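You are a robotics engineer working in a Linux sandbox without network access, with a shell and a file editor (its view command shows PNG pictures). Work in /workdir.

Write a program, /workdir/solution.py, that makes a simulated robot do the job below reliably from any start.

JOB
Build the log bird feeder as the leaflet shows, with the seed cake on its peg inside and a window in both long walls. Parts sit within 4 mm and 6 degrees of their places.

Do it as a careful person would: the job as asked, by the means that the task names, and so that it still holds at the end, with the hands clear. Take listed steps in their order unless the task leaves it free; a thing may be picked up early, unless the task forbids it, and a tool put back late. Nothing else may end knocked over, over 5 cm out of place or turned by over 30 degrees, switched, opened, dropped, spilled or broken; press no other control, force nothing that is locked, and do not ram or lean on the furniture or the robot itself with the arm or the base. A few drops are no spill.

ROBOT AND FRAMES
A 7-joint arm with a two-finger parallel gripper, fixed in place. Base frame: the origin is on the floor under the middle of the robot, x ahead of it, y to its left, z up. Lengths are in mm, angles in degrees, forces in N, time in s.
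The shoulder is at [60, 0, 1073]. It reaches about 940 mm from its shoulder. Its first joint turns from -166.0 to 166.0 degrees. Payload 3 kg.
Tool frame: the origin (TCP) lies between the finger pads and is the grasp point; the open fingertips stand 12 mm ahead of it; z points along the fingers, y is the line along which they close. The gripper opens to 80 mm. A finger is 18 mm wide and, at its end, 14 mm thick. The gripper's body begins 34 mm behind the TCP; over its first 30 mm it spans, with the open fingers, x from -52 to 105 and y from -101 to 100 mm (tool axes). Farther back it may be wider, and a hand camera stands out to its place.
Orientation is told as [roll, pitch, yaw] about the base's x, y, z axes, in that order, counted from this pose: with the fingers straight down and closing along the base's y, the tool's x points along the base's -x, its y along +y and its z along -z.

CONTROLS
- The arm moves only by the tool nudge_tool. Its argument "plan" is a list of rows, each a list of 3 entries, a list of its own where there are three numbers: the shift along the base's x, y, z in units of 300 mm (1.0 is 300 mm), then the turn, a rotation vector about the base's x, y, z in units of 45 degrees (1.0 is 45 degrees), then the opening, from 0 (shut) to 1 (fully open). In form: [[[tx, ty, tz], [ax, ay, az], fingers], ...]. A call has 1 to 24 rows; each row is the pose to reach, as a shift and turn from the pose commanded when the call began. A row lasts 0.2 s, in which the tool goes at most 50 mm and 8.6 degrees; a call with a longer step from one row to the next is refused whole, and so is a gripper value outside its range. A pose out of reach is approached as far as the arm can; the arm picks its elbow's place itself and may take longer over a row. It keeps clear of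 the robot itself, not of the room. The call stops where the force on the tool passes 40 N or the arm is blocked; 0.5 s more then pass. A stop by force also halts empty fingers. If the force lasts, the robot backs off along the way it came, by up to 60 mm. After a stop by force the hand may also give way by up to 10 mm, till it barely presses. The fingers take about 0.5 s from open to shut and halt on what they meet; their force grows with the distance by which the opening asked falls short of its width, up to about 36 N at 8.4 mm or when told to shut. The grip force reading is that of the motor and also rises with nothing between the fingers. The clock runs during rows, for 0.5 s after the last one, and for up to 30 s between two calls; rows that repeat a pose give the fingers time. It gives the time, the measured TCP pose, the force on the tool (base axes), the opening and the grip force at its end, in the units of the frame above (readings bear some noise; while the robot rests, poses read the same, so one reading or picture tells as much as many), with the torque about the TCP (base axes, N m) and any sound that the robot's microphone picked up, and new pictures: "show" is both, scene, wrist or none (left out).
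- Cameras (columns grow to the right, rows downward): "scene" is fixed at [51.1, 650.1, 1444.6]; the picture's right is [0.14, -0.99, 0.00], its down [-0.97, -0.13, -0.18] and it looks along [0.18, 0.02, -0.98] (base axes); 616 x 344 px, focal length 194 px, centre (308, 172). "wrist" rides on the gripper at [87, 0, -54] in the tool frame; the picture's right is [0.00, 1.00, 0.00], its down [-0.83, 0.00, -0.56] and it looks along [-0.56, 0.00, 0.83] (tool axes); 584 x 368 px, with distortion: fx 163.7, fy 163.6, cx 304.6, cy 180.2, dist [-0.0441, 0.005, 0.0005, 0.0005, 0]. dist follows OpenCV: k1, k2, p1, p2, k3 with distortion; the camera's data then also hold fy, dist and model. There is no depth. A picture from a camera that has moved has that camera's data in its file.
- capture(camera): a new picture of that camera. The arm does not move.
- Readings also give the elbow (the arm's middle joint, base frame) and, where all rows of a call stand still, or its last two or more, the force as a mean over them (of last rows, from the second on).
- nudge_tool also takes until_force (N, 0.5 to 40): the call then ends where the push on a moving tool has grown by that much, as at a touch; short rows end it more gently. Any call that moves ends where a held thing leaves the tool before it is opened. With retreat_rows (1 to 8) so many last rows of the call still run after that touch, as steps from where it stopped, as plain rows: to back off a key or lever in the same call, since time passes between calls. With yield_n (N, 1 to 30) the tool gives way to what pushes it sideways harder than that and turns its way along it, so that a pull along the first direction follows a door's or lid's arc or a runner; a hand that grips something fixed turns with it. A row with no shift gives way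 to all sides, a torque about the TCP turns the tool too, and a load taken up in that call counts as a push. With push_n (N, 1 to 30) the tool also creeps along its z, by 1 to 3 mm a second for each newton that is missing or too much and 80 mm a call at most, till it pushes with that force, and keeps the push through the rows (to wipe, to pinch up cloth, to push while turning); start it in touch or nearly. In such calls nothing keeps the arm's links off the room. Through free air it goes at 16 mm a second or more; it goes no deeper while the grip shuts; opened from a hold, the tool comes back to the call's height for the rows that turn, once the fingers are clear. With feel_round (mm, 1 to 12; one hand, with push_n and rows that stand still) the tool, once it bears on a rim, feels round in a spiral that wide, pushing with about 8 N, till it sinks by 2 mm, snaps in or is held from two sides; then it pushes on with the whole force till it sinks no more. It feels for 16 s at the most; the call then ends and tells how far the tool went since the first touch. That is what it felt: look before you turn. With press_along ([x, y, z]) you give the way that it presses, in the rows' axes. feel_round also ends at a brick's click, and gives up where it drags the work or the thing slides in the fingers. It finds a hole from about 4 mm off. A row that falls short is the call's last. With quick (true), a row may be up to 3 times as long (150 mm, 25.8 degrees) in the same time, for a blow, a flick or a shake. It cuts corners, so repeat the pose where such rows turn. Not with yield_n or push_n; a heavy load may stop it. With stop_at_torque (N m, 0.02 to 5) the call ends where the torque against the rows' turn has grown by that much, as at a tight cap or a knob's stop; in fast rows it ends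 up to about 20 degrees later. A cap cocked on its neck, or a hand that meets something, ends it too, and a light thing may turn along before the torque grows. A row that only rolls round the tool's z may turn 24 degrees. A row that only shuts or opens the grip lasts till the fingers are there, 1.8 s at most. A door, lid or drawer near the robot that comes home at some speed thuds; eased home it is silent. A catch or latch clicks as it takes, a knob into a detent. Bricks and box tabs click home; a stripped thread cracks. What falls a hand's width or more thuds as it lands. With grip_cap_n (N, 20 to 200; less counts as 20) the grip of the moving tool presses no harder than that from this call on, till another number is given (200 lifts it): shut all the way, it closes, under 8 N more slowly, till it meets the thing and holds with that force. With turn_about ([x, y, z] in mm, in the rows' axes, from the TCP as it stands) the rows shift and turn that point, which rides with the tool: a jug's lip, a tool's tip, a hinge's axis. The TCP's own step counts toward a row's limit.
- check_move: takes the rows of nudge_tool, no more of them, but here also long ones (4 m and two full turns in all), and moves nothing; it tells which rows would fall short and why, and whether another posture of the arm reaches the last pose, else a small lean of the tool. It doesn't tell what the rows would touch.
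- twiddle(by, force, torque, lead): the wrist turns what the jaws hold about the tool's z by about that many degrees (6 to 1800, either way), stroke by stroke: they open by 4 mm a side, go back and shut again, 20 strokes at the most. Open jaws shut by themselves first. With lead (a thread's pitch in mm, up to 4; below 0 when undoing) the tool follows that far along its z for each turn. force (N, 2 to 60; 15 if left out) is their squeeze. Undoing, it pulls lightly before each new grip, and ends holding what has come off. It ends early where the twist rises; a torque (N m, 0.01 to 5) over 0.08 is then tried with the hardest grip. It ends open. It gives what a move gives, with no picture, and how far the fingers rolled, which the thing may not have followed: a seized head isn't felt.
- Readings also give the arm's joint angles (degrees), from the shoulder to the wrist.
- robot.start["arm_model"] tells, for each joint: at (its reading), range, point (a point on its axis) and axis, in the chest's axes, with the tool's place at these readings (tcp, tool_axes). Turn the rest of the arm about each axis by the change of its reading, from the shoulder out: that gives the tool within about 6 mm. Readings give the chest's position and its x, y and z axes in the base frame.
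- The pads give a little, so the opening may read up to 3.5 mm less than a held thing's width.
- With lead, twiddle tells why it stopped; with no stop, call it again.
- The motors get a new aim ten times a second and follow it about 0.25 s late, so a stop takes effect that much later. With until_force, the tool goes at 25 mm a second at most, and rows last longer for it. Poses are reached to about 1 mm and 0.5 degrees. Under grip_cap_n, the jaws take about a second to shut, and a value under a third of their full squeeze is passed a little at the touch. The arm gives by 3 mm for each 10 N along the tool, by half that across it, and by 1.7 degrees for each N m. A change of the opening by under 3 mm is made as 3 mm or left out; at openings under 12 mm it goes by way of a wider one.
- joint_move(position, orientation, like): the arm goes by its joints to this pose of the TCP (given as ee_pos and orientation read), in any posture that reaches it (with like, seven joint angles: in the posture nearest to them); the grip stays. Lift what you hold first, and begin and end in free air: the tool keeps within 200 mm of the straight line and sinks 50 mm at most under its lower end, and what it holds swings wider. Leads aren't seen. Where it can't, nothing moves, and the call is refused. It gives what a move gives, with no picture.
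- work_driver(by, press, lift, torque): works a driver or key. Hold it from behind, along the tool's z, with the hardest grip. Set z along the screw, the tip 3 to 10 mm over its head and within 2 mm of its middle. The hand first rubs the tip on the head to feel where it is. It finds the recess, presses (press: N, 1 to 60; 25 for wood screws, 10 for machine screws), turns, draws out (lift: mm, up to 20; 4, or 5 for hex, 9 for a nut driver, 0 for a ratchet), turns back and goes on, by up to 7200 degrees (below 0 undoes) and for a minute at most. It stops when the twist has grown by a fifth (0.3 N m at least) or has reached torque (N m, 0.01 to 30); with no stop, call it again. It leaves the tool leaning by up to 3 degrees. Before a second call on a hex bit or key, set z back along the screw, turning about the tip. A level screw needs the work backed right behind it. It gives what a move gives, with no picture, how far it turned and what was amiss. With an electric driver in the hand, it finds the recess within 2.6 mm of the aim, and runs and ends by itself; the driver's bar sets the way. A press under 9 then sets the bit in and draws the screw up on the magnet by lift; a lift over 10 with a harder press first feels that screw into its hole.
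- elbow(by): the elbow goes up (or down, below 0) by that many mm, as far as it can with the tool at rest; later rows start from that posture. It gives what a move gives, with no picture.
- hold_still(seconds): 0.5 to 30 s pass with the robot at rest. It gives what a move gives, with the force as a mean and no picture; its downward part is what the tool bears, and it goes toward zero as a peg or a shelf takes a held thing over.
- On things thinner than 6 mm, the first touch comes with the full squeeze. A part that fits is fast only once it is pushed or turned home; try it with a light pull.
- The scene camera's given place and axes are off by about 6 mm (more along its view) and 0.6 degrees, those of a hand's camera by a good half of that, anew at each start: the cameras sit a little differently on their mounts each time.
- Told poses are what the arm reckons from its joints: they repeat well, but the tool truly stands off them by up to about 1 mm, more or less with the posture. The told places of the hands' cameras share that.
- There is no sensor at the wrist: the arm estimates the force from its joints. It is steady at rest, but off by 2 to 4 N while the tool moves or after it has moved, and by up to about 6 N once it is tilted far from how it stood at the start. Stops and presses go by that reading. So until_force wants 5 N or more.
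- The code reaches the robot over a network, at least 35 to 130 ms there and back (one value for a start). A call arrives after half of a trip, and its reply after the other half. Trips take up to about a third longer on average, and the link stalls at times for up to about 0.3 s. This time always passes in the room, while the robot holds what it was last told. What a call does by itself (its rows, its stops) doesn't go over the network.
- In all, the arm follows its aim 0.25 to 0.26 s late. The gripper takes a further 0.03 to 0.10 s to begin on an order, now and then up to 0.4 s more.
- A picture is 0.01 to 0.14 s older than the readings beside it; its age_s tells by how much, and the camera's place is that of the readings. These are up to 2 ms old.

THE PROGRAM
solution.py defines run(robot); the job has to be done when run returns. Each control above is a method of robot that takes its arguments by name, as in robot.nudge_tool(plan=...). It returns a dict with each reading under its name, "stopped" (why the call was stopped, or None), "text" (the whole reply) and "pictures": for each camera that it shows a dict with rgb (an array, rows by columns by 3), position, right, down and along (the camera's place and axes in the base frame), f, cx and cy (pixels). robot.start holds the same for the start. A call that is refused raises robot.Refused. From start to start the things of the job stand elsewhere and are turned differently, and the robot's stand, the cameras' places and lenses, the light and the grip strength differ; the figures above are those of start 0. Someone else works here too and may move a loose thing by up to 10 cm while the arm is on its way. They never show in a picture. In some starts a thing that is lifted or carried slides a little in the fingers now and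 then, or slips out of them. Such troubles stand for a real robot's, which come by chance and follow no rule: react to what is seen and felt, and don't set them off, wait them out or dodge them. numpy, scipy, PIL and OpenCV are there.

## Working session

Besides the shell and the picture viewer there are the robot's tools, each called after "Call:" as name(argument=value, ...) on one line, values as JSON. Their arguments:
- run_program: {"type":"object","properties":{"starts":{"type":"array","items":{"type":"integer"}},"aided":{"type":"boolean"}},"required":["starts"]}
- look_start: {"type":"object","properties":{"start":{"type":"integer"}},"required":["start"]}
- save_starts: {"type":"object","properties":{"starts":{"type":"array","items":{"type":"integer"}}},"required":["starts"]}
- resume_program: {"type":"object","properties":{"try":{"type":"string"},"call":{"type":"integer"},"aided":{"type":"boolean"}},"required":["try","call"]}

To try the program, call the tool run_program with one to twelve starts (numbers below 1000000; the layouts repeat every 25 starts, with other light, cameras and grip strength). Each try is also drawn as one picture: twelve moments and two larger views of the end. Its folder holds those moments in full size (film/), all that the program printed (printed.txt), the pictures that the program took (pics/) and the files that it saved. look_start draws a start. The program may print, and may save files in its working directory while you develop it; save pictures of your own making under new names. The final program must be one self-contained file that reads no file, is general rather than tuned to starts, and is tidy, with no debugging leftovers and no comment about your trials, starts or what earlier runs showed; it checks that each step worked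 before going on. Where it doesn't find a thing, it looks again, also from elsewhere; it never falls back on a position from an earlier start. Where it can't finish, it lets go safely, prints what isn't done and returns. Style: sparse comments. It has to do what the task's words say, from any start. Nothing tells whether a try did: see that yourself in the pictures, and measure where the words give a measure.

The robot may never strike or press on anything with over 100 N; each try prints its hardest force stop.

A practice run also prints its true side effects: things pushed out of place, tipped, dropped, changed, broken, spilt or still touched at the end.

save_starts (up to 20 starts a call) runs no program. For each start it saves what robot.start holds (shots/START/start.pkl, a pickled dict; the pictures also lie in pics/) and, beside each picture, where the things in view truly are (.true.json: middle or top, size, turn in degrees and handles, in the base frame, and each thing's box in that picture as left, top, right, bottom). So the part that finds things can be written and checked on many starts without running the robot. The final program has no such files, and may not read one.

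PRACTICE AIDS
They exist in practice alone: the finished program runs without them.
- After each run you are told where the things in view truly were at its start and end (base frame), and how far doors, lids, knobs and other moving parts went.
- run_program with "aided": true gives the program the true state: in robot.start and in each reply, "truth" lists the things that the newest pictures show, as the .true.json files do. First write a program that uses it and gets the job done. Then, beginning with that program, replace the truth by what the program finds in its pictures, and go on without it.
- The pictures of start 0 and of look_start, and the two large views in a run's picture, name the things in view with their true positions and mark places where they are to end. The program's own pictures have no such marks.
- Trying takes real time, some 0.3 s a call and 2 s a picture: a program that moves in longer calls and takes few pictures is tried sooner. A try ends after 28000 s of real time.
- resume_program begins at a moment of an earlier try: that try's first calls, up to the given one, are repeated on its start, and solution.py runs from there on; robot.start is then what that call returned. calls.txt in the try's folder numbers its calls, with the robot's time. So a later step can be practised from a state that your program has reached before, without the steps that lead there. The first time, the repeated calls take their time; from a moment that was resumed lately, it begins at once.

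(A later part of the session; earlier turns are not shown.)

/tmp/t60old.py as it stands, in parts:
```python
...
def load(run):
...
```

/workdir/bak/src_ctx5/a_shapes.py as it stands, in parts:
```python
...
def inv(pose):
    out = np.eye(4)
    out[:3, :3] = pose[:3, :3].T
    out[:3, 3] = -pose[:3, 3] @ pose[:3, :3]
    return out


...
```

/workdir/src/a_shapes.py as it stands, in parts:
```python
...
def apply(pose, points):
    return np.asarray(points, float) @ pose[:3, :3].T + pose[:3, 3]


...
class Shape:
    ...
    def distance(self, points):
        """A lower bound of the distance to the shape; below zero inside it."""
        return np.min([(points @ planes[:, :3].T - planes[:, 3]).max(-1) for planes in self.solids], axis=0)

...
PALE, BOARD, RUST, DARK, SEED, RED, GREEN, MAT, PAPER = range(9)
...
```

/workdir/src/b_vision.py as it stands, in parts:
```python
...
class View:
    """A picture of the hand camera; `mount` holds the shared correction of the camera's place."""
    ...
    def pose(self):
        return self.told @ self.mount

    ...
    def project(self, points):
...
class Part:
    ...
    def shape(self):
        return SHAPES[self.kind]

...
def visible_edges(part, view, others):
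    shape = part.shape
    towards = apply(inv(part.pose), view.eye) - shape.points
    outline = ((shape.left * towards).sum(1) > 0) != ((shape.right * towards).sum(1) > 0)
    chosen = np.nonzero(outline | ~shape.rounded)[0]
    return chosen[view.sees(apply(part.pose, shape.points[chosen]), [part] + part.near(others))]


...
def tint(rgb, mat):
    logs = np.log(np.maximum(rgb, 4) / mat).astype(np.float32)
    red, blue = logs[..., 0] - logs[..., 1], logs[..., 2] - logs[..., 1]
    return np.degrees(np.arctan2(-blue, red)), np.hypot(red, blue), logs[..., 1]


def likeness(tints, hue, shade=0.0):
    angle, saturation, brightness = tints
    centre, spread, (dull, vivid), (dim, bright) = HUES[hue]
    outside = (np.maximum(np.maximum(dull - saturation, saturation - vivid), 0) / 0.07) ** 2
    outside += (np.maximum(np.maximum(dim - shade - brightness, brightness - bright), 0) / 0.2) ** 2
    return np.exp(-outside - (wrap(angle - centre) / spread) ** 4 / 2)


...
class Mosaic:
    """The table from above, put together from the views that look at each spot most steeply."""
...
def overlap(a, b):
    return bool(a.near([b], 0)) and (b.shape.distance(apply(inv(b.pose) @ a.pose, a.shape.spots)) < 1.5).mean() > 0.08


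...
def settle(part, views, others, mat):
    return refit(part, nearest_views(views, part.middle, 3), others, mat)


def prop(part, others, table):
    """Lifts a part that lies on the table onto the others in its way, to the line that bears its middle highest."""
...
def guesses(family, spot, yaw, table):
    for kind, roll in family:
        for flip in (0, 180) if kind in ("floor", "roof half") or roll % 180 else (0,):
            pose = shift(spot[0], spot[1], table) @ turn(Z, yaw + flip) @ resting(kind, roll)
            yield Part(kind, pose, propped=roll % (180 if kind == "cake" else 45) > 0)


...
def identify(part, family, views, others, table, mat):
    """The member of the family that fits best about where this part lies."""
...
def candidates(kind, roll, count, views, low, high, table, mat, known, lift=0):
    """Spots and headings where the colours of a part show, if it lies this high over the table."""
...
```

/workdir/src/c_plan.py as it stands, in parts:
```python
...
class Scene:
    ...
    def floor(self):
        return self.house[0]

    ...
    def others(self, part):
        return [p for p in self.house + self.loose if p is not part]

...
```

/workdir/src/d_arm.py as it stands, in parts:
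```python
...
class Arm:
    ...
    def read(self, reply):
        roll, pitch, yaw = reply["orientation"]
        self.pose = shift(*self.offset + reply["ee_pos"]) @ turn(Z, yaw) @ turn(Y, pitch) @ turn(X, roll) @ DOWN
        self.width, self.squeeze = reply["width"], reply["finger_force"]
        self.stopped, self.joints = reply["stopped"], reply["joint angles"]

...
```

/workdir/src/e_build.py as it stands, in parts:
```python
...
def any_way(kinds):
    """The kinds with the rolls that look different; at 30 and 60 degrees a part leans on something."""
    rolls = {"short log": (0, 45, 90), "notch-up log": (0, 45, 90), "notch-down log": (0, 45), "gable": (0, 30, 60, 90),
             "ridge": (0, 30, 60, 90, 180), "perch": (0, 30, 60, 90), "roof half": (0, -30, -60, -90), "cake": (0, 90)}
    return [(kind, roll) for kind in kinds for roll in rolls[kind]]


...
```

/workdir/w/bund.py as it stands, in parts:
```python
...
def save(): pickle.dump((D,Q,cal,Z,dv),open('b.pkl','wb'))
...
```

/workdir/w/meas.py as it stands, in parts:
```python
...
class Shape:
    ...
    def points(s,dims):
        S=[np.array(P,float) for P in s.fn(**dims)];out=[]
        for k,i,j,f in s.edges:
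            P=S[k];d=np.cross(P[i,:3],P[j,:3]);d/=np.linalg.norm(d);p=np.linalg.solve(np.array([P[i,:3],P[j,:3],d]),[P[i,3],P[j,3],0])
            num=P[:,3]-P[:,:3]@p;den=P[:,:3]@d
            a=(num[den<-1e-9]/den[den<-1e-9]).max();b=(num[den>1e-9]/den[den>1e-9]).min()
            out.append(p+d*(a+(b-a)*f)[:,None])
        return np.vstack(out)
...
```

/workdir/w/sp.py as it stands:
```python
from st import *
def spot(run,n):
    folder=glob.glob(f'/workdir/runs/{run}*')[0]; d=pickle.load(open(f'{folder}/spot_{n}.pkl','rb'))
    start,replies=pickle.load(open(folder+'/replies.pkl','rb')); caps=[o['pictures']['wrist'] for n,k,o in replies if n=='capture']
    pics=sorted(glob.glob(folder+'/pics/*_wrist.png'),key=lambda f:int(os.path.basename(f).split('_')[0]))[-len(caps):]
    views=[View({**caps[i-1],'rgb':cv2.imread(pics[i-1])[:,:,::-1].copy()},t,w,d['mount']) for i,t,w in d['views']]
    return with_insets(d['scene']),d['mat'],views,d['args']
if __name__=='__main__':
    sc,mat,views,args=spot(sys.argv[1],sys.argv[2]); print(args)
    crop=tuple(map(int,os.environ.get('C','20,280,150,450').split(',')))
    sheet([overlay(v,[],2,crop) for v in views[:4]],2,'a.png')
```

```bash
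cd /workdir; cat w/t54.py; cat > w/t61.py <<'E'
import sys,glob,json,os,pickle,types
m=types.ModuleType("sol"); sys.modules["sol"]=m
src="".join(open(f).read() for f in sorted(glob.glob('/workdir/src/[a-y]_*.py')))
m.__dict__['__name__']='sol'; exec(src,m.__dict__); globals().update({k:v for k,v in m.__dict__.items() if k!='__name__'})
from PIL import Image
np.set_printoptions(precision=2,suppress=True,linewidth=200)
def spot(run,k):
    st=pickle.load(open(f'/workdir/runs/{run}/spot_{k}.pkl','rb'))
    pics=sorted(glob.glob(f'/workdir/runs/{run}/pics/*_wrist.json'))
    pics=[p for p in pics if not os.path.basename(p).startswith('000')]
    V=[]
    for n,tool,w in st['views']:
        f=pics[n-1]; d=json.load(open(f)); d['rgb']=np.asarray(Image.open(f[:-4]+'png').convert('RGB'))
        v=View(d,tool,w,st['mount']); v.rgb=d['rgb']; V.append(v)
    return st,V
def crop(v,parts,others,centre,k=3,r=55):
    im=cv2.resize(v.rgb,None,fx=k,fy=k,interpolation=cv2.INTER_CUBIC)
    for p in parts:
        ch=visible_edges(p,v,others)
        for x,y in v.project(apply(p.pose,p.shape.points[ch])): cv2.circle(im,(int((x+.5)*k),int((y+.5)*k)),1,(255,0,255),-1)
    x,y=v.project(centre).astype(int); im=np.pad(im,((r*k*2,)*2,(r*k*2,)*2,(0,0)))
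    return im[(y+r)*k:(y+3*r)*k,(x+r)*k:(x+3*r)*k]
def cases():
    for s in (577,580,582,584,585,586):
        run=f'064_start{s}'; ks=sorted(int(f.split('_')[-1][:-4]) for f in glob.glob(f'/workdir/runs/{run}/spot_*.pkl'))
        for k in ks[::-1]:
            st=pickle.load(open(f'/workdir/runs/{run}/spot_{k}.pkl','rb'))
            if len(st['views'])==4: yield run,k; break
if __name__=='__main__':
    rows=[]
    for run,k in cases():
        st,V=spot(run,k); print(run,k)
        rows.append(np.hstack([crop(v,[],[],st['scene'].floor.middle,2,75) for v in V]))
    Image.fromarray(np.vstack(rows)).save('/tmp/a.png')
E
python3 w/t61.py
```

```text
from sp import *
B=Builder.__new__(Builder); B.stood=[]
sc,mat,views,args=spot('056_start564',8); B.scene,B.mat=sc,mat
f=B.spot_missing(views,*args)
for p in f: print(p.middle,p.score,sc.ground.holds(p.middle[None]))
for q in ((-227,565),(-147,489),(-117,523)): print(q,sc.ground.holds(np.array([q])))
sheet([overlay(v,f,1.4,(0,368,0,584)) for v in views[:3]],2,'a.png')
worst=[]
for folder in sorted(glob.glob('/workdir/runs/05[456]_start*')):
    s=pickle.load(open(folder+'/cp_0.pkl','rb'))['scene']
    worst.append(min(s.ground.insets[s.ground.mosaic.cells(p.middle)] for p in s.loose))
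print(np.sort(np.round(worst)))
064_start577 11
064_start580 14
064_start582 15
064_start584 11
064_start585 11
064_start586 13
```

View /tmp/a.png

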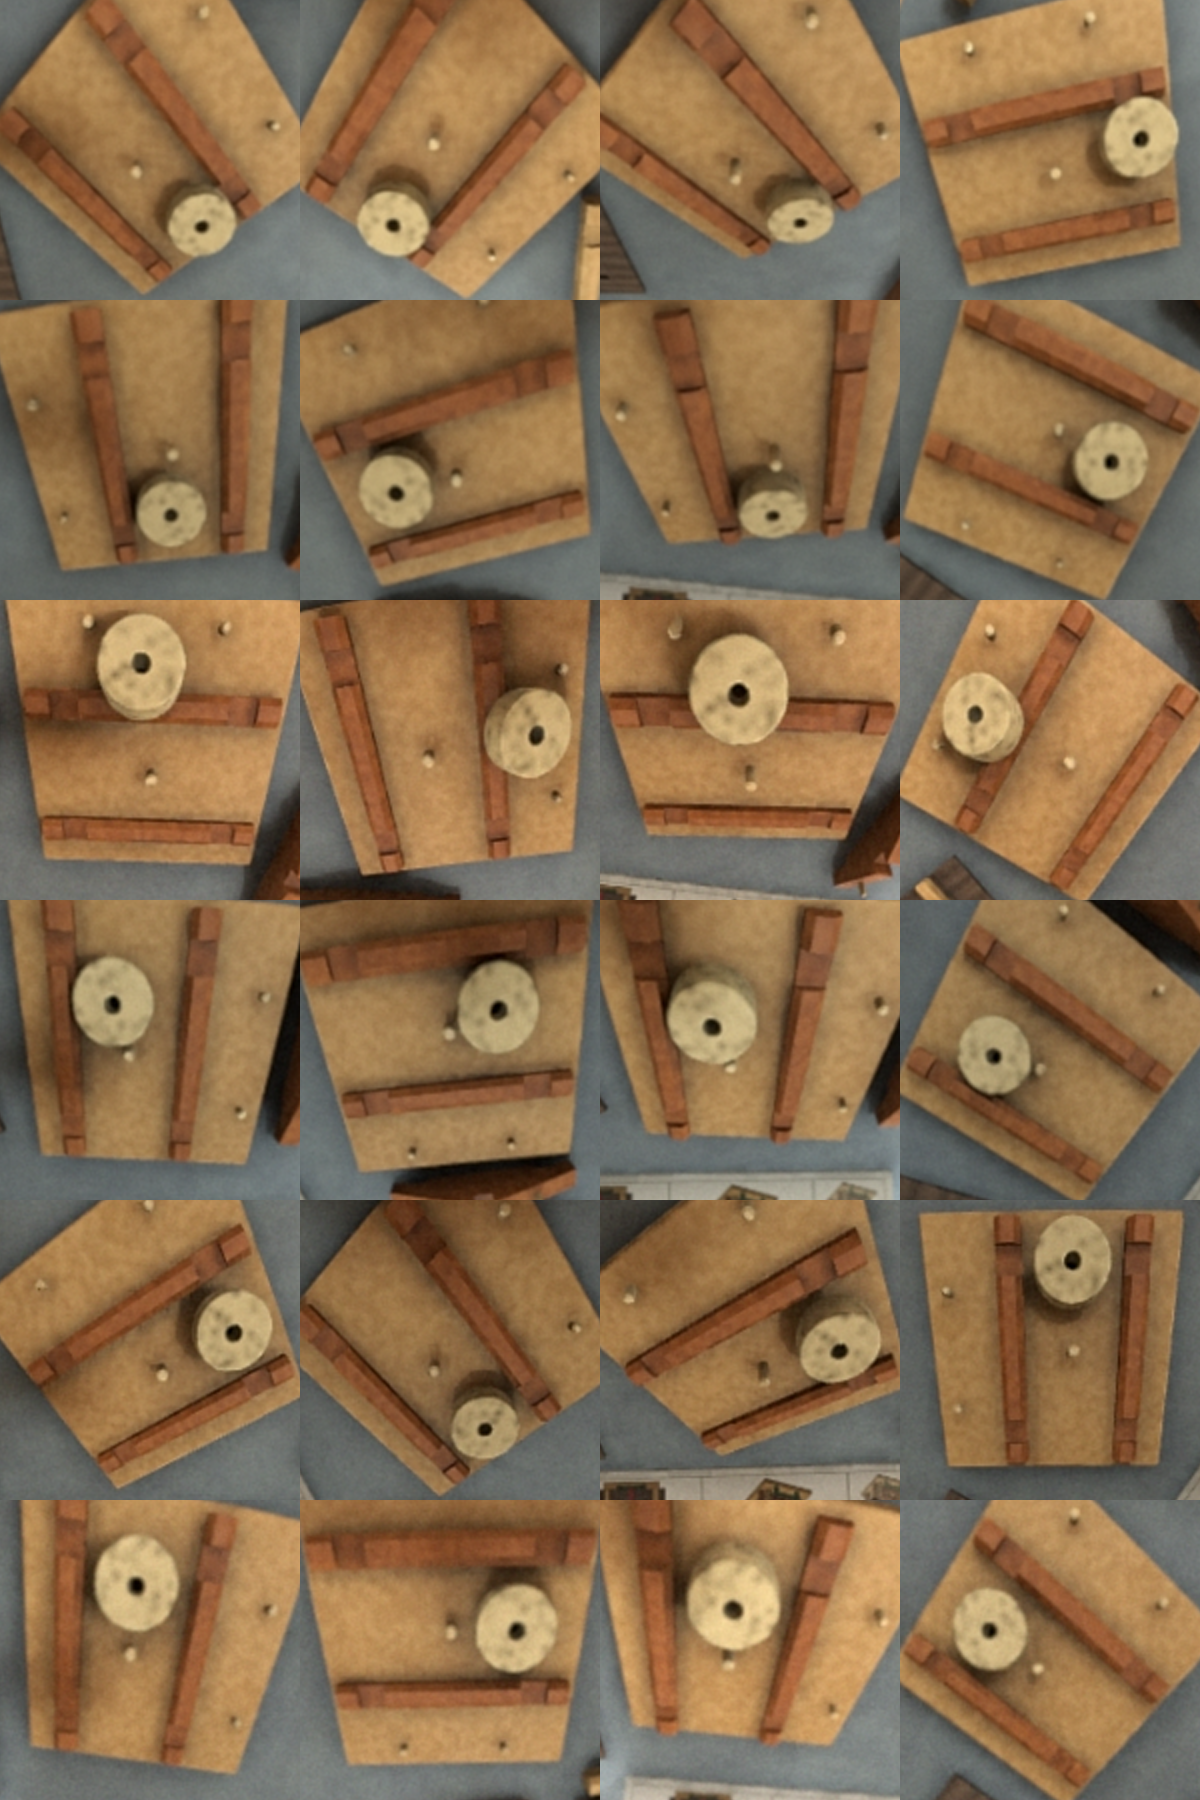

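```bash
cd /workdir; cat > w/t62.py <<'E'
from t61 import *
rows=[]
for run,k in cases():
    st,V=spot(run,k); sc,mat=st['scene'],st['mat']; known=sc.others(None); c=sc.floor.middle
    low,high=c[:2]-260,c[:2]+260
    print(run, mat)
    ims=[]
    for lift in (0,25):
        cand=list(candidates('cake',0,6,V,low,high,sc.table,mat,known,lift))
        print(' lift',lift,[apply(inv(sc.floor.pose),np.append(s,sc.table))[:2].round() for s,_ in cand])
    mo=Mosaic(V,c[:2]-120,c[:2]+120,sc.table+39,1.0); t=tint(mo.rgb,mat)
    ims=[np.uint8(mo.rgb)]+[np.uint8(np.dstack([np.clip(x,0,1)*255]*3)) for x in (likeness(t,SEED),(t[0]-40)/40,t[1]/1.0,(t[2]+1)/2)]
    rows.append(np.hstack(ims))
Image.fromarray(np.vstack(rows)).save('/tmp/a.png')
E
cd w; python3 t62.py
```

```text
064_start577 [126.89 133.14 130.05]
 lift 0 []
 lift 25 [array([-58., -11.])]
064_start580 [107.28 113.42 110.5 ]
 lift 0 []
 lift 25 [array([40., -6.]), array([-155.,  -65.]), array([-172.,    0.])]
064_start582 [121.53 121.96 117.53]
 lift 0 []
 lift 25 [array([ 10., -66.]), array([ -87., -157.]), array([ 51., 320.])]
064_start584 [113.16 121.38 122.17]
 lift 0 []
 lift 25 [array([32.,  7.])]
064_start585 [115.32 119.05 115.71]
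 lift 0 []
 lift 25 [array([-54.,  -1.]), array([  62., -202.]), array([  31., -197.])]
064_start586 [130.89 135.69 132.91]
 lift 0 []
 lift 25 [array([41., -1.])]Traceback (most recent call last):
  File "/workdir/w/t62.py", line 14, in <module>
    Image.fromarray(np.vstack(rows)).save('/tmp/a.png')
                    ~~~~~~~~~^^^^^^
    return _nx.concatenate(arrs, 0, dtype=dtype, casting=casting)
           ~~~~~~~~~~~~~~~^^^^^^^^^^^^^^^^^^^^^^^^^^^^^^^^^^^^^^^
ValueError: all the input array dimensions except for the concatenation axis must match exactly, but along dimension 1, the array at index 0 has size 1200 and the array at index 3 has size 1205
```

View /tmp/a.png

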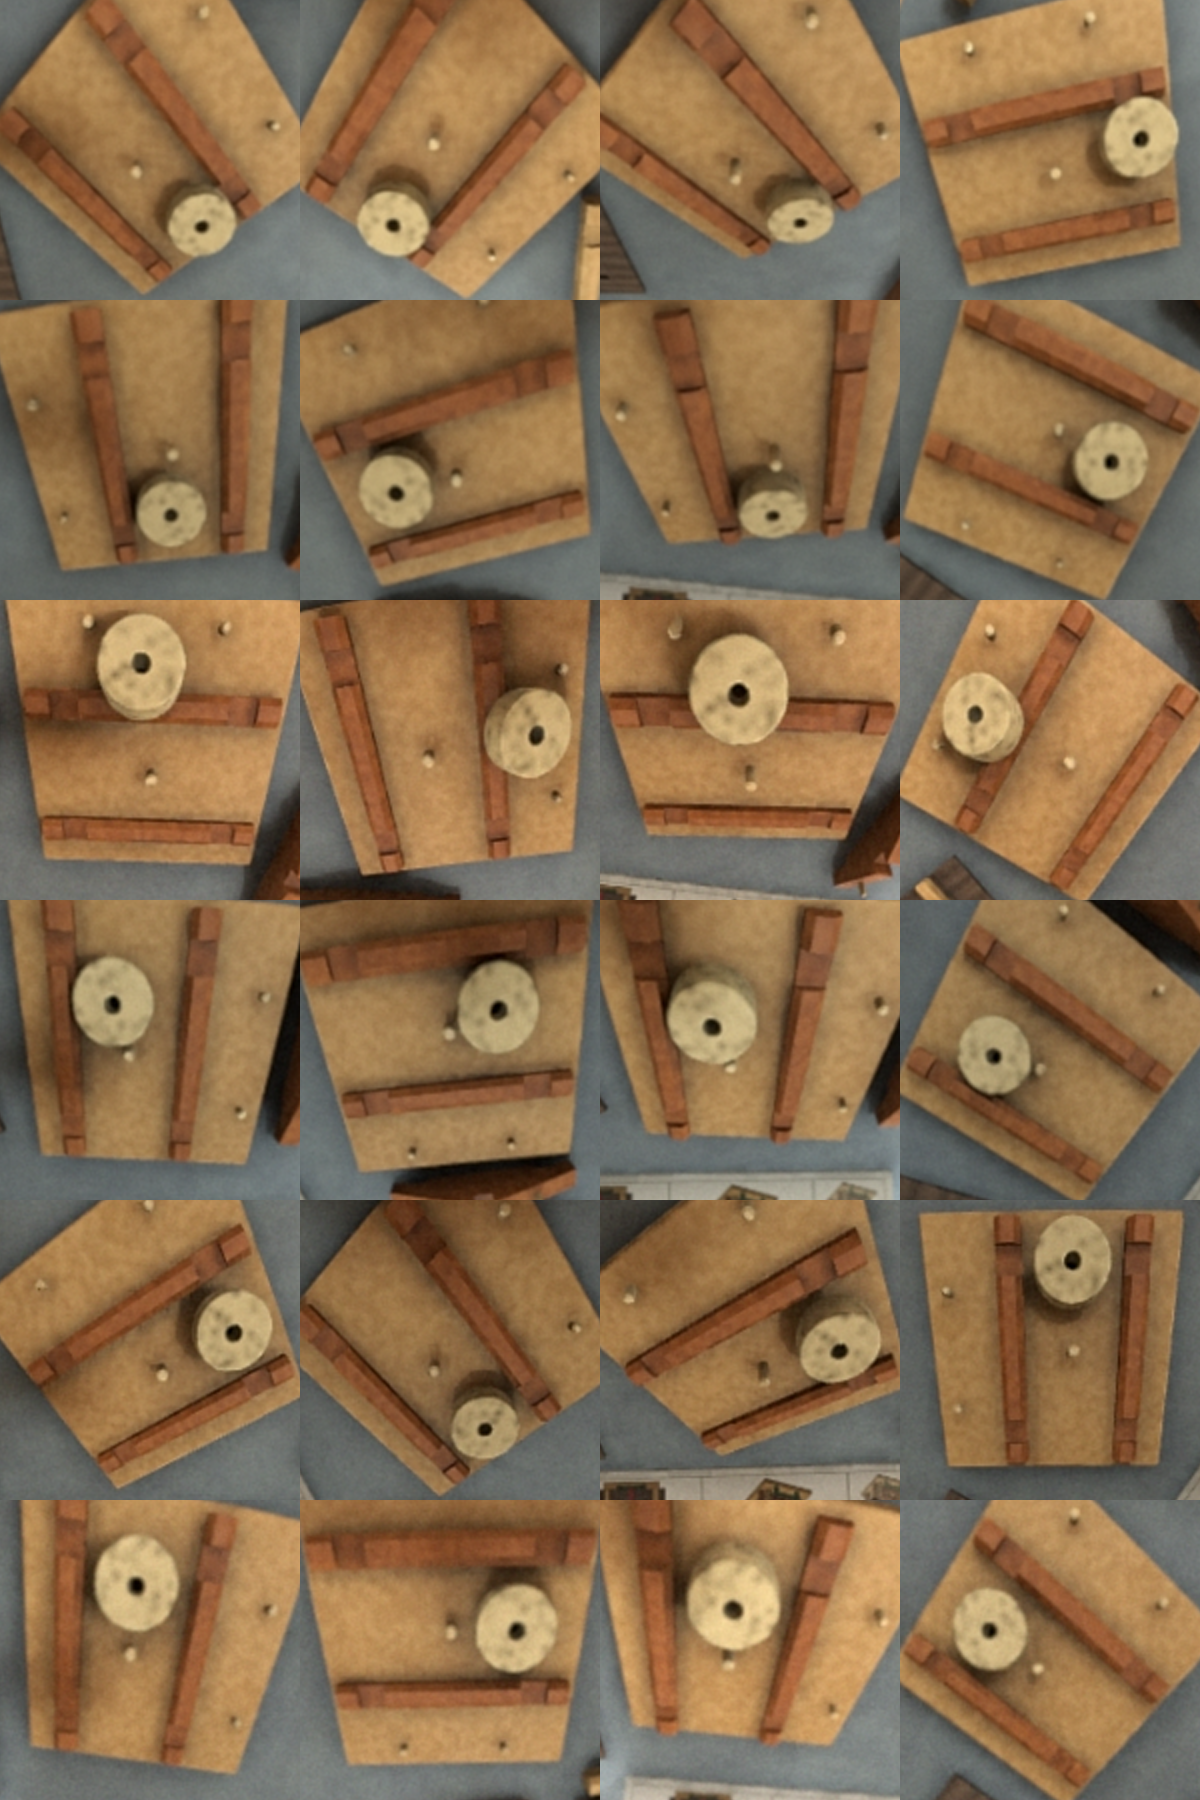

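```bash
cd /workdir; cat > w/t62.py <<'E'
from t61 import *
rows=[]
for run,k in cases():
    st,V=spot(run,k); sc,mat=st['scene'],st['mat']; known=sc.others(None); c=sc.floor.middle
    low,high=c[:2]-260,c[:2]+260
    s,yaw=next(candidates('cake',0,6,V,low,high,sc.table,mat,known,25))
    p=prop(next(guesses([('cake',0)],s,yaw,sc.table)),known,sc.table); a=apply(inv(sc.floor.pose),p.middle), p.pose[2,:3].copy()
    settle(p,V,known,mat)
    print(run,*a,'->',apply(inv(sc.floor.pose),p.middle),p.pose[2,:3],round(p.score,2),[(sc.floor.shape.distance(apply(inv(sc.floor.pose)@p.pose,p.shape.spots))<d).mean().round(2) for d in (1.5,0.5,0,-1,-2)])
    q=identify(p,any_way(['cake']),V,known,sc.table,mat); print('    ',apply(inv(sc.floor.pose),q.middle),q.pose[2,:3],round(q.score,2),overlap(q,sc.floor),overlap(sc.floor,q))
E
cd w; python3 t62.py; cd ..; sed -n 1,232p src/a_shapes.py | grep -n -A14 "def distance"; grep -n "overlap(" src/*.py
```

```text
064_start577 [-58.04  -9.52  30.47] [-0.16  0.    0.99] -> [-60.41 -11.19  25.43] [-0.02 -0.03  1.  ] 0.68 [np.float64(0.26), np.float64(0.24), np.float64(0.24), np.float64(0.15), np.float64(0.01)]
     [-60.6  -10.49  25.07] [0.02 0.07 1.  ] 0.71 True False
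064_start580 [40.16 -5.64 26.65] [0. 0. 1.] -> [41.59 -4.74 25.95] [ 0.01 -0.03  1.  ] 0.66 [np.float64(0.23), np.float64(0.23), np.float64(0.23), np.float64(0.05), np.float64(0.0)]
     [41.62 -4.73 25.91] [ 0.01 -0.03  1.  ] 0.66 True False
064_start582 [  6.86 -68.53  33.89] [0.3  0.   0.95] -> [  9.04 -65.92  35.08] [0.21 0.1  0.97] 0.4 [np.float64(0.05), np.float64(0.04), np.float64(0.03), np.float64(0.01), np.float64(0.01)]
     [  8.52 -63.74  33.47] [0.05 0.33 0.94] 0.76 True False
064_start584 [32.02  6.97 26.65] [-0.  0.  1.] -> [30.87 10.   27.22] [-0.01 -0.02  1.  ] 0.67 [np.float64(0.24), np.float64(0.1), np.float64(0.01), np.float64(0.0), np.float64(0.0)]
     [30.82 10.   27.18] [-0.01 -0.02  1.  ] 0.67 True False
064_start585 [-54.49  -0.81  26.65] [-0.  0.  1.] -> [-53.84  -1.25  26.21] [ 0.   -0.04  1.  ] 0.68 [np.float64(0.23), np.float64(0.23), np.float64(0.18), np.float64(0.02), np.float64(0.0)]
     [-53.84  -1.24  26.21] [-0.   -0.04  1.  ] 0.68 True False
064_start586 [41.18 -0.68 26.65] [-0.  0.  1.] -> [40.1   0.74 26.43] [-0.   -0.02  1.  ] 0.67 [np.float64(0.23), np.float64(0.23), np.float64(0.18), np.float64(0.0), np.float64(0.0)]
     [40.07  0.73 26.41] [-0.01 -0.02  1.  ] 0.68 True False
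171:    def distance(self, points):
172-        """A lower bound of the distance to the shape; below zero inside it."""
173-        return np.min([(points @ planes[:, :3].T - planes[:, 3]).max(-1) for planes in self.solids], axis=0)
174-
175-    def hides(self, points, eye):
176-        hidden = np.zeros(len(points), bool)
177-        rays = eye - points
178-        rays[abs(rays) < 1e-9] = 1e-9
179-        a, b = (self.low - points) / rays, (self.high - points) / rays
180-        near = np.nonzero(np.maximum(np.minimum(a, b).max(1), 0) <= np.maximum(a, b).min(1) + 1e-6)[0]
181-        points, rays = points[near], rays[near] / norm(rays[near])[:, None]
182-        for planes in self.solids if len(near) else ():
183-            rate = rays @ planes[:, :3].T
184-            reach = (planes[:, 3] - 0.03 - points @ planes[:, :3].T) / np.where(abs(rate) < 1e-9, 1e-9, rate)
185-            enter, leave = np.where(rate < -1e-9, reach, -1e9).max(1), np.where(rate > -1e-9, reach, 1e9).min(1)
src/b_vision.py:375:def overlap(a, b):
src/b_vision.py:471:        if not any(overlap(part, p) or overlap(p, part) for p in [*kept, *known]):
```

```bash
cd /workdir; cat src/c_plan.py
```

```text
# ---------------------------------------------------------------- the leaflet's steps

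def roof_slot(side, raised=0):
    """A roof half on its pegs; with its eave raised by some degrees it rests on its upper edge."""
    return turn(Z, side) @ shift(45 + raised / 8, 0, 113.6 + 0.73 * raised) @ turn(Z, -90) @ turn(X, raised - SLOPE) @ shift(0, 14.6, -3.25)


def across(height):
    return [shift(x, 0, height) @ turn(Z, 90) for x in (58, -58)]


def lengthwise(height):
    return [shift(0, y, height) for y in (44, -44)]


# Each step has a kind, its places on the floor and the step that it rests on.
STEPS = [("cake", [shift(0, 0, 15)], None), ("short log", across(16.2), None), ("notch-up log", lengthwise(28.5), 1),
         ("short log", across(40.7), 2), ("notch-down log", lengthwise(53), 3), ("short log", across(65.2), 4),
         ("perch", [shift(0, -88, 15)], None), ("gable", lengthwise(77.5), 5), ("ridge", [shift(0, 0, 106) @ turn(Z, 90)], 7),
         ("roof half", [roof_slot(0), roof_slot(180)], 7)]

# How wide each kind is in the fingers, how far from its middle it rests, how deep its seat is, and how high it may read when home.
Build = namedtuple("Build", "width span depth play")
BUILD = {"cake": Build(49.6, 0, 20, 1), "short log": Build(18, 44, 6, 1), "notch-up log": Build(18, 58, 6, 1),
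         "notch-down log": Build(18, 58, 6, 1), "perch": Build(9.6, 40, 12, 1.4), "gable": Build(18, 58, 6, 0.2),
         "ridge": Build(13.6, 44, 21, 1.3), "roof half": Build(11.3, 44, 22, 1)}
Rest = namedtuple("Rest", "regrasps pose release")
STOCK = Counter(piece(kind) for kind, slots, _ in STEPS for _ in slots)

# The peg or post by which a part is turned up from its side: where and at what angle it is pinched, and its width.
PIVOTS = {"gable": ((46.5, 7, 54.6), 70, 6), "perch": ((40, 10, 10.2), 65, 15.8)}


@functools.cache
def rests(kind):
    """The ways that a part can lie: the regrasps to get it upright, its pose, and a pose from which it settles into that."""
    ways = [(0, 0, 0, 0)]
    if piece(kind) in ("short log", "window log", "ridge"):
        rolls = (90, -90, 180) if kind == "ridge" else (90, -90, 180, 45, -45, 135, -135)
        ways += [(1, 0, 90, 0), (1, 0, -90, 0)] + [(2, roll, 0, 0) for roll in rolls]
    elif kind in PIVOTS:
        ways += [(0, 0, 0, 15), (0, 0, 0, -15), (1, 90, 0, 0), (1, -90, 0, 0)]
    elif kind == "cake":
        ways += [(0, 0, 0, d * lean) for lean in (20, 35, 45) for d in (1, -1)] + [(1, 90, 0, 0)]
    return [Rest(regrasps, resting(kind, roll, pitch), resting(kind, roll + lean, pitch)) for regrasps, roll, pitch, lean in ways]


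def best_rest(kind, tool, opening):
    """The way nearest to upright in which the part can be put down from this hold; long parts are stood on end on the way."""
    for rest in rests(kind):
        if (rest.release @ tool)[2, 2] < -UPRIGHT:
            lowest = apply(rest.release @ tool, hand_points(opening))[:, 2].min()
            if lowest > -3:
                return rest._replace(release=moved(rest.release, max(1 - lowest, 0) * Z))
    return Rest(3, None, None)


def variants(kind):
    """The ways to bring a part into its slot, as poses in the slot's frame with their costs."""
    if kind == "roof half":
        return [(inv(roof_slot(0)) @ roof_slot(0, raised), raised / 2) for raised in (0, 6, 12)]
    return [(turn(Z, angle), 0) for angle in range(0, 360, 15 if kind == "cake" else 180)]


# ---------------------------------------------------------------- planning

SHOULDER = np.array([60, 0, 1073])
UPPER_ARM, FOREARM = 326.6, 392.8
DOWN = turn(Y, 180)
FINGER = Shape((0, finger_solids(0)[:2])).skin
BODY = Shape((0, [box((-32, 32), (-102, 102), (-100, -34)) + [plane((d * 12, 0, 10), (d * 22, 0, -34)) for d in (1, -1)],
                  box((-53, 0), (-40, 40), (-100, -46)), box((0, 80), (-16, 16), (-100, -46)),
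                  box((68, 116), (-18, 18), (-95, -42))]), spacing=6).skin
WRIST = Shape((0, [cone(0, 0, (-260, -100), 60, sides=8)]), spacing=30).skin
SET_ASIDE = 15.0
UPRIGHT = 0.55  # the least downward share of the fingers' direction
Grasp = namedtuple("Grasp", "cost part tool roll width opening slide", defaults=[None] * 5)


@functools.lru_cache(64)
def hand_points(opening):
    finger = FINGER + opening / 2 * Y
    return np.vstack([BODY[BODY[:, 2] > -90], WRIST, finger, finger * (1, -1, 1)]).astype(np.float32)


def twist(poses):
    """The hand's yaw against the line from the shoulder, in the range that the wrist turns through."""
    return wrap(heading(-poses[..., :2, 0].T) - heading((poses[..., :3, 3] - SHOULDER).T) - 45) + 45


def strain(poses):
    """How awkward each tool pose is for the arm; infinite where it is out of reach."""
    axis = poses[:, :3, 2]
    back = SHOULDER - (poses[:, :3, 3] - 207 * axis)
    along, outward = (back * axis).sum(1), -back[:, :2] / norm(back[:, :2])[:, None]
    stretch, wrung = np.hypot(along, norm(back - along[:, None] * axis) - 88), abs(twist(poses) - 45)
    forearm = 77.8 - np.degrees(np.arctan2(back[:, 2], norm(back[:, :2]) - 88)) - corner(FOREARM, stretch, UPPER_ARM)
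    folded = np.degrees(np.arctan2((axis[:, :2] * outward).sum(1), -axis[:, 2])) - forearm
    cost = np.maximum(abs(stretch - 460) - 220, 0) / 10 + np.maximum(wrung - 100, 0) / 25 + np.maximum(folded, 0) / 4
    return np.where((stretch > 190) & (stretch < 710) & (wrung < 157) & (folded < 48) & (axis[:, 2] < -UPRIGHT), cost, np.inf)


class Relief:
    """The heights of everything on the table around a spot."""

    def __init__(self, clouds, table, centre, extent=300, cell=1.0):
        self.low, self.cell, self.widened = np.float32(centre[:2] - extent), cell, {}
        self.heights = np.full((int(2 * extent / cell),) * 2, table, np.float32)
        points = np.vstack(clouds)
        points = points[(abs(points[:, :2] - centre[:2]) < extent - cell).all(1)]
        np.maximum.at(self.heights, self.index(points), np.float32(points[:, 2]))

    def index(self, points):
        cells = np.clip((points[..., :2] - self.low) / self.cell, 0, len(self.heights) - 1).astype(np.int32)
        return cells[..., 0], cells[..., 1]

    def room(self, poses, points, margin):
        """How far the points, carried by each pose, stay above the things widened by the margin."""
        if margin not in self.widened:
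            x, y = np.meshgrid(*[np.arange(-(margin // self.cell), margin // self.cell + 1) * self.cell] * 2)
            self.widened[margin] = cv2.dilate(self.heights, np.uint8(np.hypot(x, y) <= margin))
        poses = np.float32(poses)
        world = np.float32(points) @ poses[:, :3, :3].transpose(0, 2, 1) + poses[:, None, :3, 3]
        return (world[..., 2] - self.widened[margin][self.index(world)]).min(1)

    def crowding(self, poses, opening, least=1.5):
        """A cost for how near the hand comes to things; infinite where it would touch."""
        cost, points = strain(poses), hand_points(opening)
        for margin, price in ((least, np.inf), (3, 3), (6, 1)):
            open_ = np.nonzero(np.isfinite(cost))[0]
            cost[open_[self.room(poses[open_], points, margin) < margin - 0.1]] += price
        return cost


def bearing(shape, tool, width):
    """The share of the pads that bears on a part."""
    pads = list(itertools.product(np.linspace(-7.5, 7.5, 6), (width / 2 - 1, 1 - width / 2), np.linspace(-4.5, 10.5, 6)))
    return (shape.distance(apply(tool, pads)) < 0).mean()


def pinches(kind, rest):
    """Tool poses from above, across the part as it lies, with their costs and the part's width there."""
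    shape = SHAPES[kind]
    top, steps = apply(rest, shape.corners)[:, 2].max(), (shape.high[0] - 5) // 9
    if kind == "cake":
        rest = turn(Z, 90) @ rest  # on its rim, too, it is taken across its width
    for pitch in (0, 10, -10, 20, -20, 30, -30, 45, -45):
        lowest = 12 * np.cos(np.radians(pitch)) + 9 * np.sin(np.radians(abs(pitch))) + (9.2 if kind == "roof half" else 1.6)
        spots = itertools.product(np.arange(-steps, steps + 1) * 9, np.arange(lowest, top + 9, 3))
        for x, z in [(0, top / 2 + 5.25)] if kind == "cake" else spots:
            pose = inv(rest) @ shift(x, 0, z) @ turn(Y, pitch) @ DOWN
            skin = apply(inv(pose), shape.skin)
            between = skin[(abs(skin[:, 0]) < 9) & (abs(skin[:, 2] - 3) < 9), 1]
            if len(between) and np.ptp(between) < 60:
                pose, width = pose @ shift(y=(between.min() + between.max()) / 2), round(np.ptp(between), 1)
                touching = bearing(shape, pose, width)
                if touching > 0.24:
                    cost = 4 * (1 - touching) + 25 * max(0.38 - touching, 0) + (x / 35) ** 2 + (pitch / 14) ** 2
                    flips = [pose @ turn(Z, flip) @ inv(pose) for flip in (0, 180)]
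                    spins = [spin for spin, _ in variants(kind)] if kind == "cake" and rest[2, 2] > 0.9 else flips
                    yield from ((cost, spin @ pose, width) for spin in spins)
    if kind in PIVOTS and abs(rest[2, 1]) > 0.9:
        ((x, y, z), angle, width), side = PIVOTS[kind], np.sign(rest[2, 1])
        yield from ((5, shift(d * x, side * y, z) @ turn(Z, 90 * side) @ turn(Y, angle) @ DOWN, width) for d in (1, -1))


@functools.cache
def grips(kind):
    """Costs, tool poses in the part's frame, rolls against its faces, widths, openings, and the put-downs before it can be built in."""
    options = []
    for rest in [way.pose for way in rests(kind) if way.pose[2, 0] ** 2 < 0.5 and np.allclose(way.pose, way.release)]:
        itself = Relief([apply(rest, SHAPES[kind].skin)], 0, np.zeros(3), 250)
        for cost, pose, width in pinches(kind, rest):
            steady = pose[2, 2] < -0.93 and abs(pose[0, 3]) <= 0.66 * BUILD[kind].span + 0.1 and abs(width - BUILD[kind].width) < 1
            detours = 0 if steady else 1 + best_rest(kind, pose, round(width + 4)).regrasps
            cost += max(10 - itself.room(rest @ pose[None], BODY, 2)[0], 0) / 2
            for roll in (0, 8, -8, 15, -15, 22, -22) if rest[2, 2] > 0.9 else [0]:
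                tool, least = pose @ turn(X, roll), round(width + 6 + 0.6 * abs(roll))
                for opening, margin, price in [(least, 0, abs(roll) / 2)] if roll else [(least, 1.5, 0), (least + 6, 1.5, 0), (least, 0, 5)]:
                    if detours < 4 and itself.room(rest @ tool[None], hand_points(opening), margin)[0] > 0.3:
                        options.append((cost + price, tool, roll, width, opening, max(detours, abs(roll) > 15)))
                        break
    return [np.array(column) for column in zip(*sorted(options, key=lambda o: o[0] + SET_ASIDE * o[5] ** 2))]


@functools.cache
def pushing_hands():
    """Poses of the shut hand, upright and tilted, with the fingertips just over the origin or over a board lying there."""
    hands = [turn(Z, towards) @ turn(Y, tilt) @ turn(Z, yaw) @ DOWN
             for tilt in (0, 20, 40) for towards in range(0, 360, 30 if tilt else 360) for yaw in range(0, 360, 30)]
    tips = np.array(list(itertools.product((-9, 9), (-14.5, 14.5), [12])))
    return np.array([moved(hand, (lift - apply(hand, tips)[:, 2].min()) * Z - 12 * hand[:3, 2] * (1, 1, 0)) for hand in hands for lift in (2, 9)])


def pushed(part, spot, slide):
    """Roughly how a lying part moves when a spot of it is pushed along."""
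    gyration, lever = 0.55 * part.shape.high[0], np.cross(spot - part.middle, slide)[2] / norm(slide)
    step = slide / (1 + (lever / gyration) ** 2)
    return shift(*part.middle + step) @ turn(Z, np.degrees(norm(step) * lever / gyration ** 2)) @ shift(*-part.middle)


class Scene:
    """What is known of the table: the house so far (its floor first), the loose parts and what else is in the way."""

    def __init__(self, table, floor, fixtures, ground):
        self.table, self.house, self.fixtures, self.ground = table, [floor], fixtures, ground
        self.loose, self.failed = [], []

    @property
    def floor(self):
        return self.house[0]

    def relief(self, parts, centre, **size):
        return Relief([p.skin for p in parts + self.fixtures] + [self.ground.clutter], self.table, centre, **size)

    def others(self, part):
        return [p for p in self.house + self.loose if p is not part]

    def planned(self, first, last):
        return [Part(kind, self.floor.pose @ slot) for kind, slots, _ in STEPS[first:last] for slot in slots]

    def open_slots(self, step):
        return [slot for slot in STEPS[step][1] if not any(p.step == step and norm(p.slot[:3, 3] - slot[:3, 3]) < 1 for p in self.house)]

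    def supports(self, step):
        return [p for p in self.house[1:] if p.step == STEPS[step][2]]

    def outermost(self):
        top = max((p.step for p in self.house[1:] if p.kind != "perch"), default=None)
        return [p for p in self.house[1:] if p.step == top or p.kind == "perch"]

    def doubt(self, poses):
        """A cost for tool poses like those that the hand has failed at."""
        alike = [(norm(poses[:, :3, 3] - pose[:3, 3]) < 20) & ((poses[:, :3, :3] * pose[:3, :3]).sum((1, 2)) > 2.992) for pose in self.failed]
        return 6.0 * np.sum(alike, axis=0) ** 2

    def seat_costs(self, site, kind, slots, tools, margin):
        """The cost of building with each grasp, by slot and variant."""
        cost = lambda poses: site.crowding(poses, BUILD[kind].width + 3, margin) + self.doubt(poses)
        return np.array([[price + cost(self.floor.pose @ slot @ variant @ tools) for variant, price in variants(kind)] for slot in slots])

    def grasp(self, part, obstacles, slots=()):
        """The best grasp of the part; it costs dearly if the part has to be put down on its way into a slot."""
        costs, poses, rolls, widths, openings, detours = grips(part.kind)
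        around, itself = self.relief(obstacles, part.middle), Relief([part.skin], self.table, part.middle, 200)
        site = self.relief(obstacles, self.floor.middle) if slots else None
        costs = costs + SET_ASIDE * detours ** 2 + 1e3 * np.isinf(strain(part.pose @ poses)) + self.doubt(part.pose @ poses)
        order = np.argsort(costs, kind="stable")
        best = Grasp(np.inf, part)
        for chunk in np.array_split(order, len(order) // 60 + 1):
            if costs[chunk[0]] >= min(best.cost, 1e3):
                break
            for opening, roll in set(zip(openings[chunk], rolls[chunk])):
                chosen = chunk[(openings[chunk] == opening) & (rolls[chunk] == roll)]
                chosen = chosen[itself.room(part.pose @ poses[chosen], hand_points(opening), 0) > 0]
                total = costs[chosen] + around.crowding(part.pose @ poses[chosen], opening)
                if site:
                    fit_for = np.nonzero((detours[chosen] == 0) & (total < best.cost))[0]
                    holds = poses[chosen[fit_for]] @ turn(X, -roll)
                    total[fit_for] += self.seat_costs(site, part.kind, slots, holds, 1).min((0, 1)).clip(max=SET_ASIDE)
                if len(total) and total.min() < best.cost:
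                    best = Grasp(total.min(), part, poses[chosen[total.argmin()]], roll, widths[chosen[total.argmin()]], opening)
        for wider in (8, 8) if best.tool is not None else ():
            if min(relief.room(part.pose @ best.tool[None], hand_points(best.opening + wider), 3)[0] for relief in (around, itself)) > 1:
                best = best._replace(opening=best.opening + wider)
        return best

    def seat_for(self, part, held, slots):
        """The slot and the variant that suit this hold; None if there is no such."""
        tool = inv(held)
        if abs(tool[0, 3]) > 0.66 * BUILD[part.kind].span + 8 or tool[2, 2] > -0.88 or abs(tool[2, 1]) > 0.1:
            return None
        costs = self.seat_costs(self.relief(self.others(part), self.floor.middle), part.kind, slots, tool[None], 0)[..., 0]
        slot, variant = np.unravel_index(costs.argmin(), costs.shape)
        return (slots[slot], variants(part.kind)[variant][0]) if costs.min() < SET_ASIDE else None

    def next_grasp(self, part, slots=(), avoid=()):
        """A grasp of the part or, if it is hemmed in, of a loose part that has to go first."""
        direct = self.grasp(part, self.others(part), slots)
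        if direct.tool is not None or len(avoid) > 1:
            return direct
        neighbours = [p for p in part.near(self.loose) if p not in avoid]
        groups = [[p] for p in neighbours] + [list(pair) for pair in itertools.combinations(neighbours, 2)]
        if np.isfinite(self.grasp(part, self.house).cost):
            for group in sorted(groups, key=lambda g: sum(norm(p.middle - part.middle) for p in g))[:12]:
                if np.isfinite(self.grasp(part, [p for p in self.others(part) if p not in group]).cost):
                    first = self.next_grasp(group[0], (), avoid + (part,))
                    if first.tool is not None:
                        return first._replace(cost=first.cost + 2 * SET_ASIDE)
        return direct

    def push(self, part):
        """Where to set the shut fingers beside a part that can't be grasped, and the slide that takes it to where it can."""
        others, best, half = self.others(part), Grasp(np.inf, part), part.shape.high[0]
        around, itself = self.relief(others, part.middle), Relief([part.skin], self.table, part.middle, 200)
        centre = shift(*part.middle[:2], self.table) @ turn(Z, heading(part.pose[:, 0]))
        lying = centre @ resting(part.kind) if part.propped else part.pose
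        for angle, x in [(0, 0), (180, 0), *itertools.product((90, -90, 60, 120, -60, -120), half * np.array([0, 0.5, -0.5, 0.85, -0.85]))]:
            way, hands = (centre @ turn(Z, angle))[:3, 0], centre @ shift(x) @ pushing_hands()
            poses = np.array([shift(*-back * way) @ hands for back in range(int(half) + 30, -20, -4)])
            first_touch = np.argmin([itself.room(row, hand_points(0)[::4], 3) > 0 for row in poses], axis=0)
            starts = poses[first_touch - 1, np.arange(len(hands))][first_touch > 0]
            starts = starts[itself.room(starts, hand_points(0), 2) > 0]
            costs = around.crowding(starts, 0) + self.doubt(starts) + 20 * (1 + starts[:, 2, 2]) + abs(x) / 20 + 4 * (angle % 90 > 0)
            starts, costs = starts[np.argsort(costs)[:40]], np.sort(costs)[:40]
            for length in range(30, 61 if x else 181, 30):
                motion = pushed(part, apply(centre, x * X), length * way)
                costs = np.maximum(costs, around.crowding(shift(*length * way) @ starts, 0))
                if (costs.min(initial=np.inf) >= best.cost or around.room(motion[None], part.skin[::20] + 3 * Z, 0)[0] < 0
                        or not self.ground.holds(apply(motion, part.middle + 20 * np.array([X, -X, Y, -Y])))):
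                    break
                total = costs.min() + length / 15 + self.grasp(Part(part.kind, motion @ lying), others).cost
                if total < best.cost:
                    best = Grasp(total, part, inv(part.pose) @ starts[costs.argmin()], opening=0, slide=length * way)
        return best

    def cramped(self, first):
        """Whether the hand has no room at a slot of this step or a later one, even with the loose parts gone."""
        for step, (kind, slots, _) in enumerate(STEPS[first:], first):
            _, tools, rolls, _, _, detours = grips(kind)
            site = self.relief([self.floor] + self.planned(0, step), self.floor.middle)
            if self.seat_costs(site, kind, slots, tools[(detours == 0) & (rolls == 0)][:300], 1).min((1, 2)).max() > 10:
                return True
        return False

    def handle(self):
        """The best grasp of a sill or a wall's part, to draw the house along by."""
        sills = [Part("notch-down log", self.floor.pose @ place) for place in lengthwise(4)]
        walls = [p for p in self.house[1:] if p.kind.endswith(("log", "gable"))]
        return min((self.grasp(p, self.others(p)) for p in sills + walls), key=lambda grasp: grasp.cost)

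    def endangered(self, step, spared):
        """A loose part that the hand could hardly get at once this step is built."""
        coming = self.planned(step, step + 1)
        for part in self.floor.near(self.loose, 60):
            if part is not spared:
                later = [p for p in part.near(self.loose) if turn_of(p.kind, step) >= turn_of(part.kind, step) and p is not spared]
                if self.grasp(part, self.house + coming + later).cost > self.grasp(part, self.house + later).cost + 8:
                    return part
        return None

    def way_in(self, part, tool, opening):
        """A low shift that takes a held part in from the table's edge, if possible to where there is bare mat around it."""
        steps, outline = grid((-150, -150), (151, 151), 0, 30).reshape(-1, 3), part.skin[::8]
        ways = np.array([[shift(*share * step) for step in steps] for share in np.linspace(0, 1, 8)])
        relief = self.relief(self.others(part), part.middle, extent=500, cell=4.0)
        points = np.vstack([apply(tool, hand_points(opening)[::4]), outline])
        lifts = np.max([20 - relief.room(poses, points, 16) for poses in ways], axis=0).clip(0)
        costs = self.ground.exposure(part.middle + steps) + 1.5 * lifts + norm(steps) / 6 - relief.room(ways[-1], outline, 48) / 2
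        best = np.argmin(costs + strain(ways[-1] @ tool))
        return steps[best] + lifts[best] * Z

    def free_spot(self, part, held, opening, step):
        """A Rest on the bare mat, as upright as the hold allows, where the part can be picked up well when its turn comes."""
        centre, rest = self.floor.middle, best_rest(part.kind, inv(held), opening)
        if rest.pose is None:
            return None
        now = self.relief(self.others(part), centre, extent=800, cell=4.0)
        later = self.relief(self.others(part) + self.planned(step, turn_of(part.kind, step, last=True) + 1), centre, extent=800, cell=4.0)
        points = self.ground.mosaic.points[::2, ::2][self.ground.mat[::2, ::2]]
        points = points[abs(norm(points[:, :2] - SHOULDER[:2]) - 560) < 200]
        places = np.tile([turn(Z, yaw) for yaw in range(0, 360, 15)], (len(points), 1, 1))
        places[:, :3, 3] = np.repeat(points, 24, axis=0)
        tool, hand = rest.release @ inv(held), part.pose @ inv(held)
        costs = norm(places[:, :2, 3] - part.pose[:2, 3]) / 60 + abs(twist(places @ tool) - twist(hand)) / 90
        costs += strain(places @ tool) + self.doubt(places @ tool) + np.maximum(300 - norm(places[:, :2, 3] - centre[:2]), 0) / 30
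        costs += self.ground.exposure(places[:, :2, 3]) / 25
        outline = apply(rest.pose, part.shape.skin[::len(part.shape.skin) // 60]) * (1, 1, 0) + Z
        _, tools, _, _, openings, detours = grips(part.kind)
        tools = rest.pose @ tools
        usual = np.nonzero((detours <= rest.regrasps) & (tools[:, 2, 2] < -UPRIGHT))[0]
        itself = Relief([apply(rest.pose, part.shape.skin)], 0, np.zeros(3), 250)
        usual = list(itertools.islice((k for k in usual if itself.room(tools[None, k], hand_points(openings[k]), 0)[0] > 0.3), 4))
        for margin in (32, 24, 12):
            for chunk in np.array_split(places[np.argsort(costs)[:np.isfinite(costs).sum()]], 200):
                chunk = chunk[self.ground.holds(outline @ chunk[:, :3, :3].transpose(0, 2, 1) + chunk[:, None, :3, 3])]
                chunk = chunk[later.room(chunk, outline, margin) > 0]
                chunk = chunk[now.room(chunk @ tool, hand_points(opening + 4), 8) > 0]
                easy = [(strain(chunk @ tools[k]) < 2) & (later.room(chunk @ tools[k], hand_points(openings[k] + 4), 12) > 1.4) for k in usual]
                for place in chunk[np.any(easy, axis=0)]:
                    return rest._replace(pose=place @ rest.pose, release=place @ rest.release)
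        return None


def turn_of(kind, step, last=False):
    """The next step, or the last, that takes a part of this kind."""
    return ([k for k in range(step, len(STEPS)) if STEPS[k][0] == kind] or [step])[-last]
```

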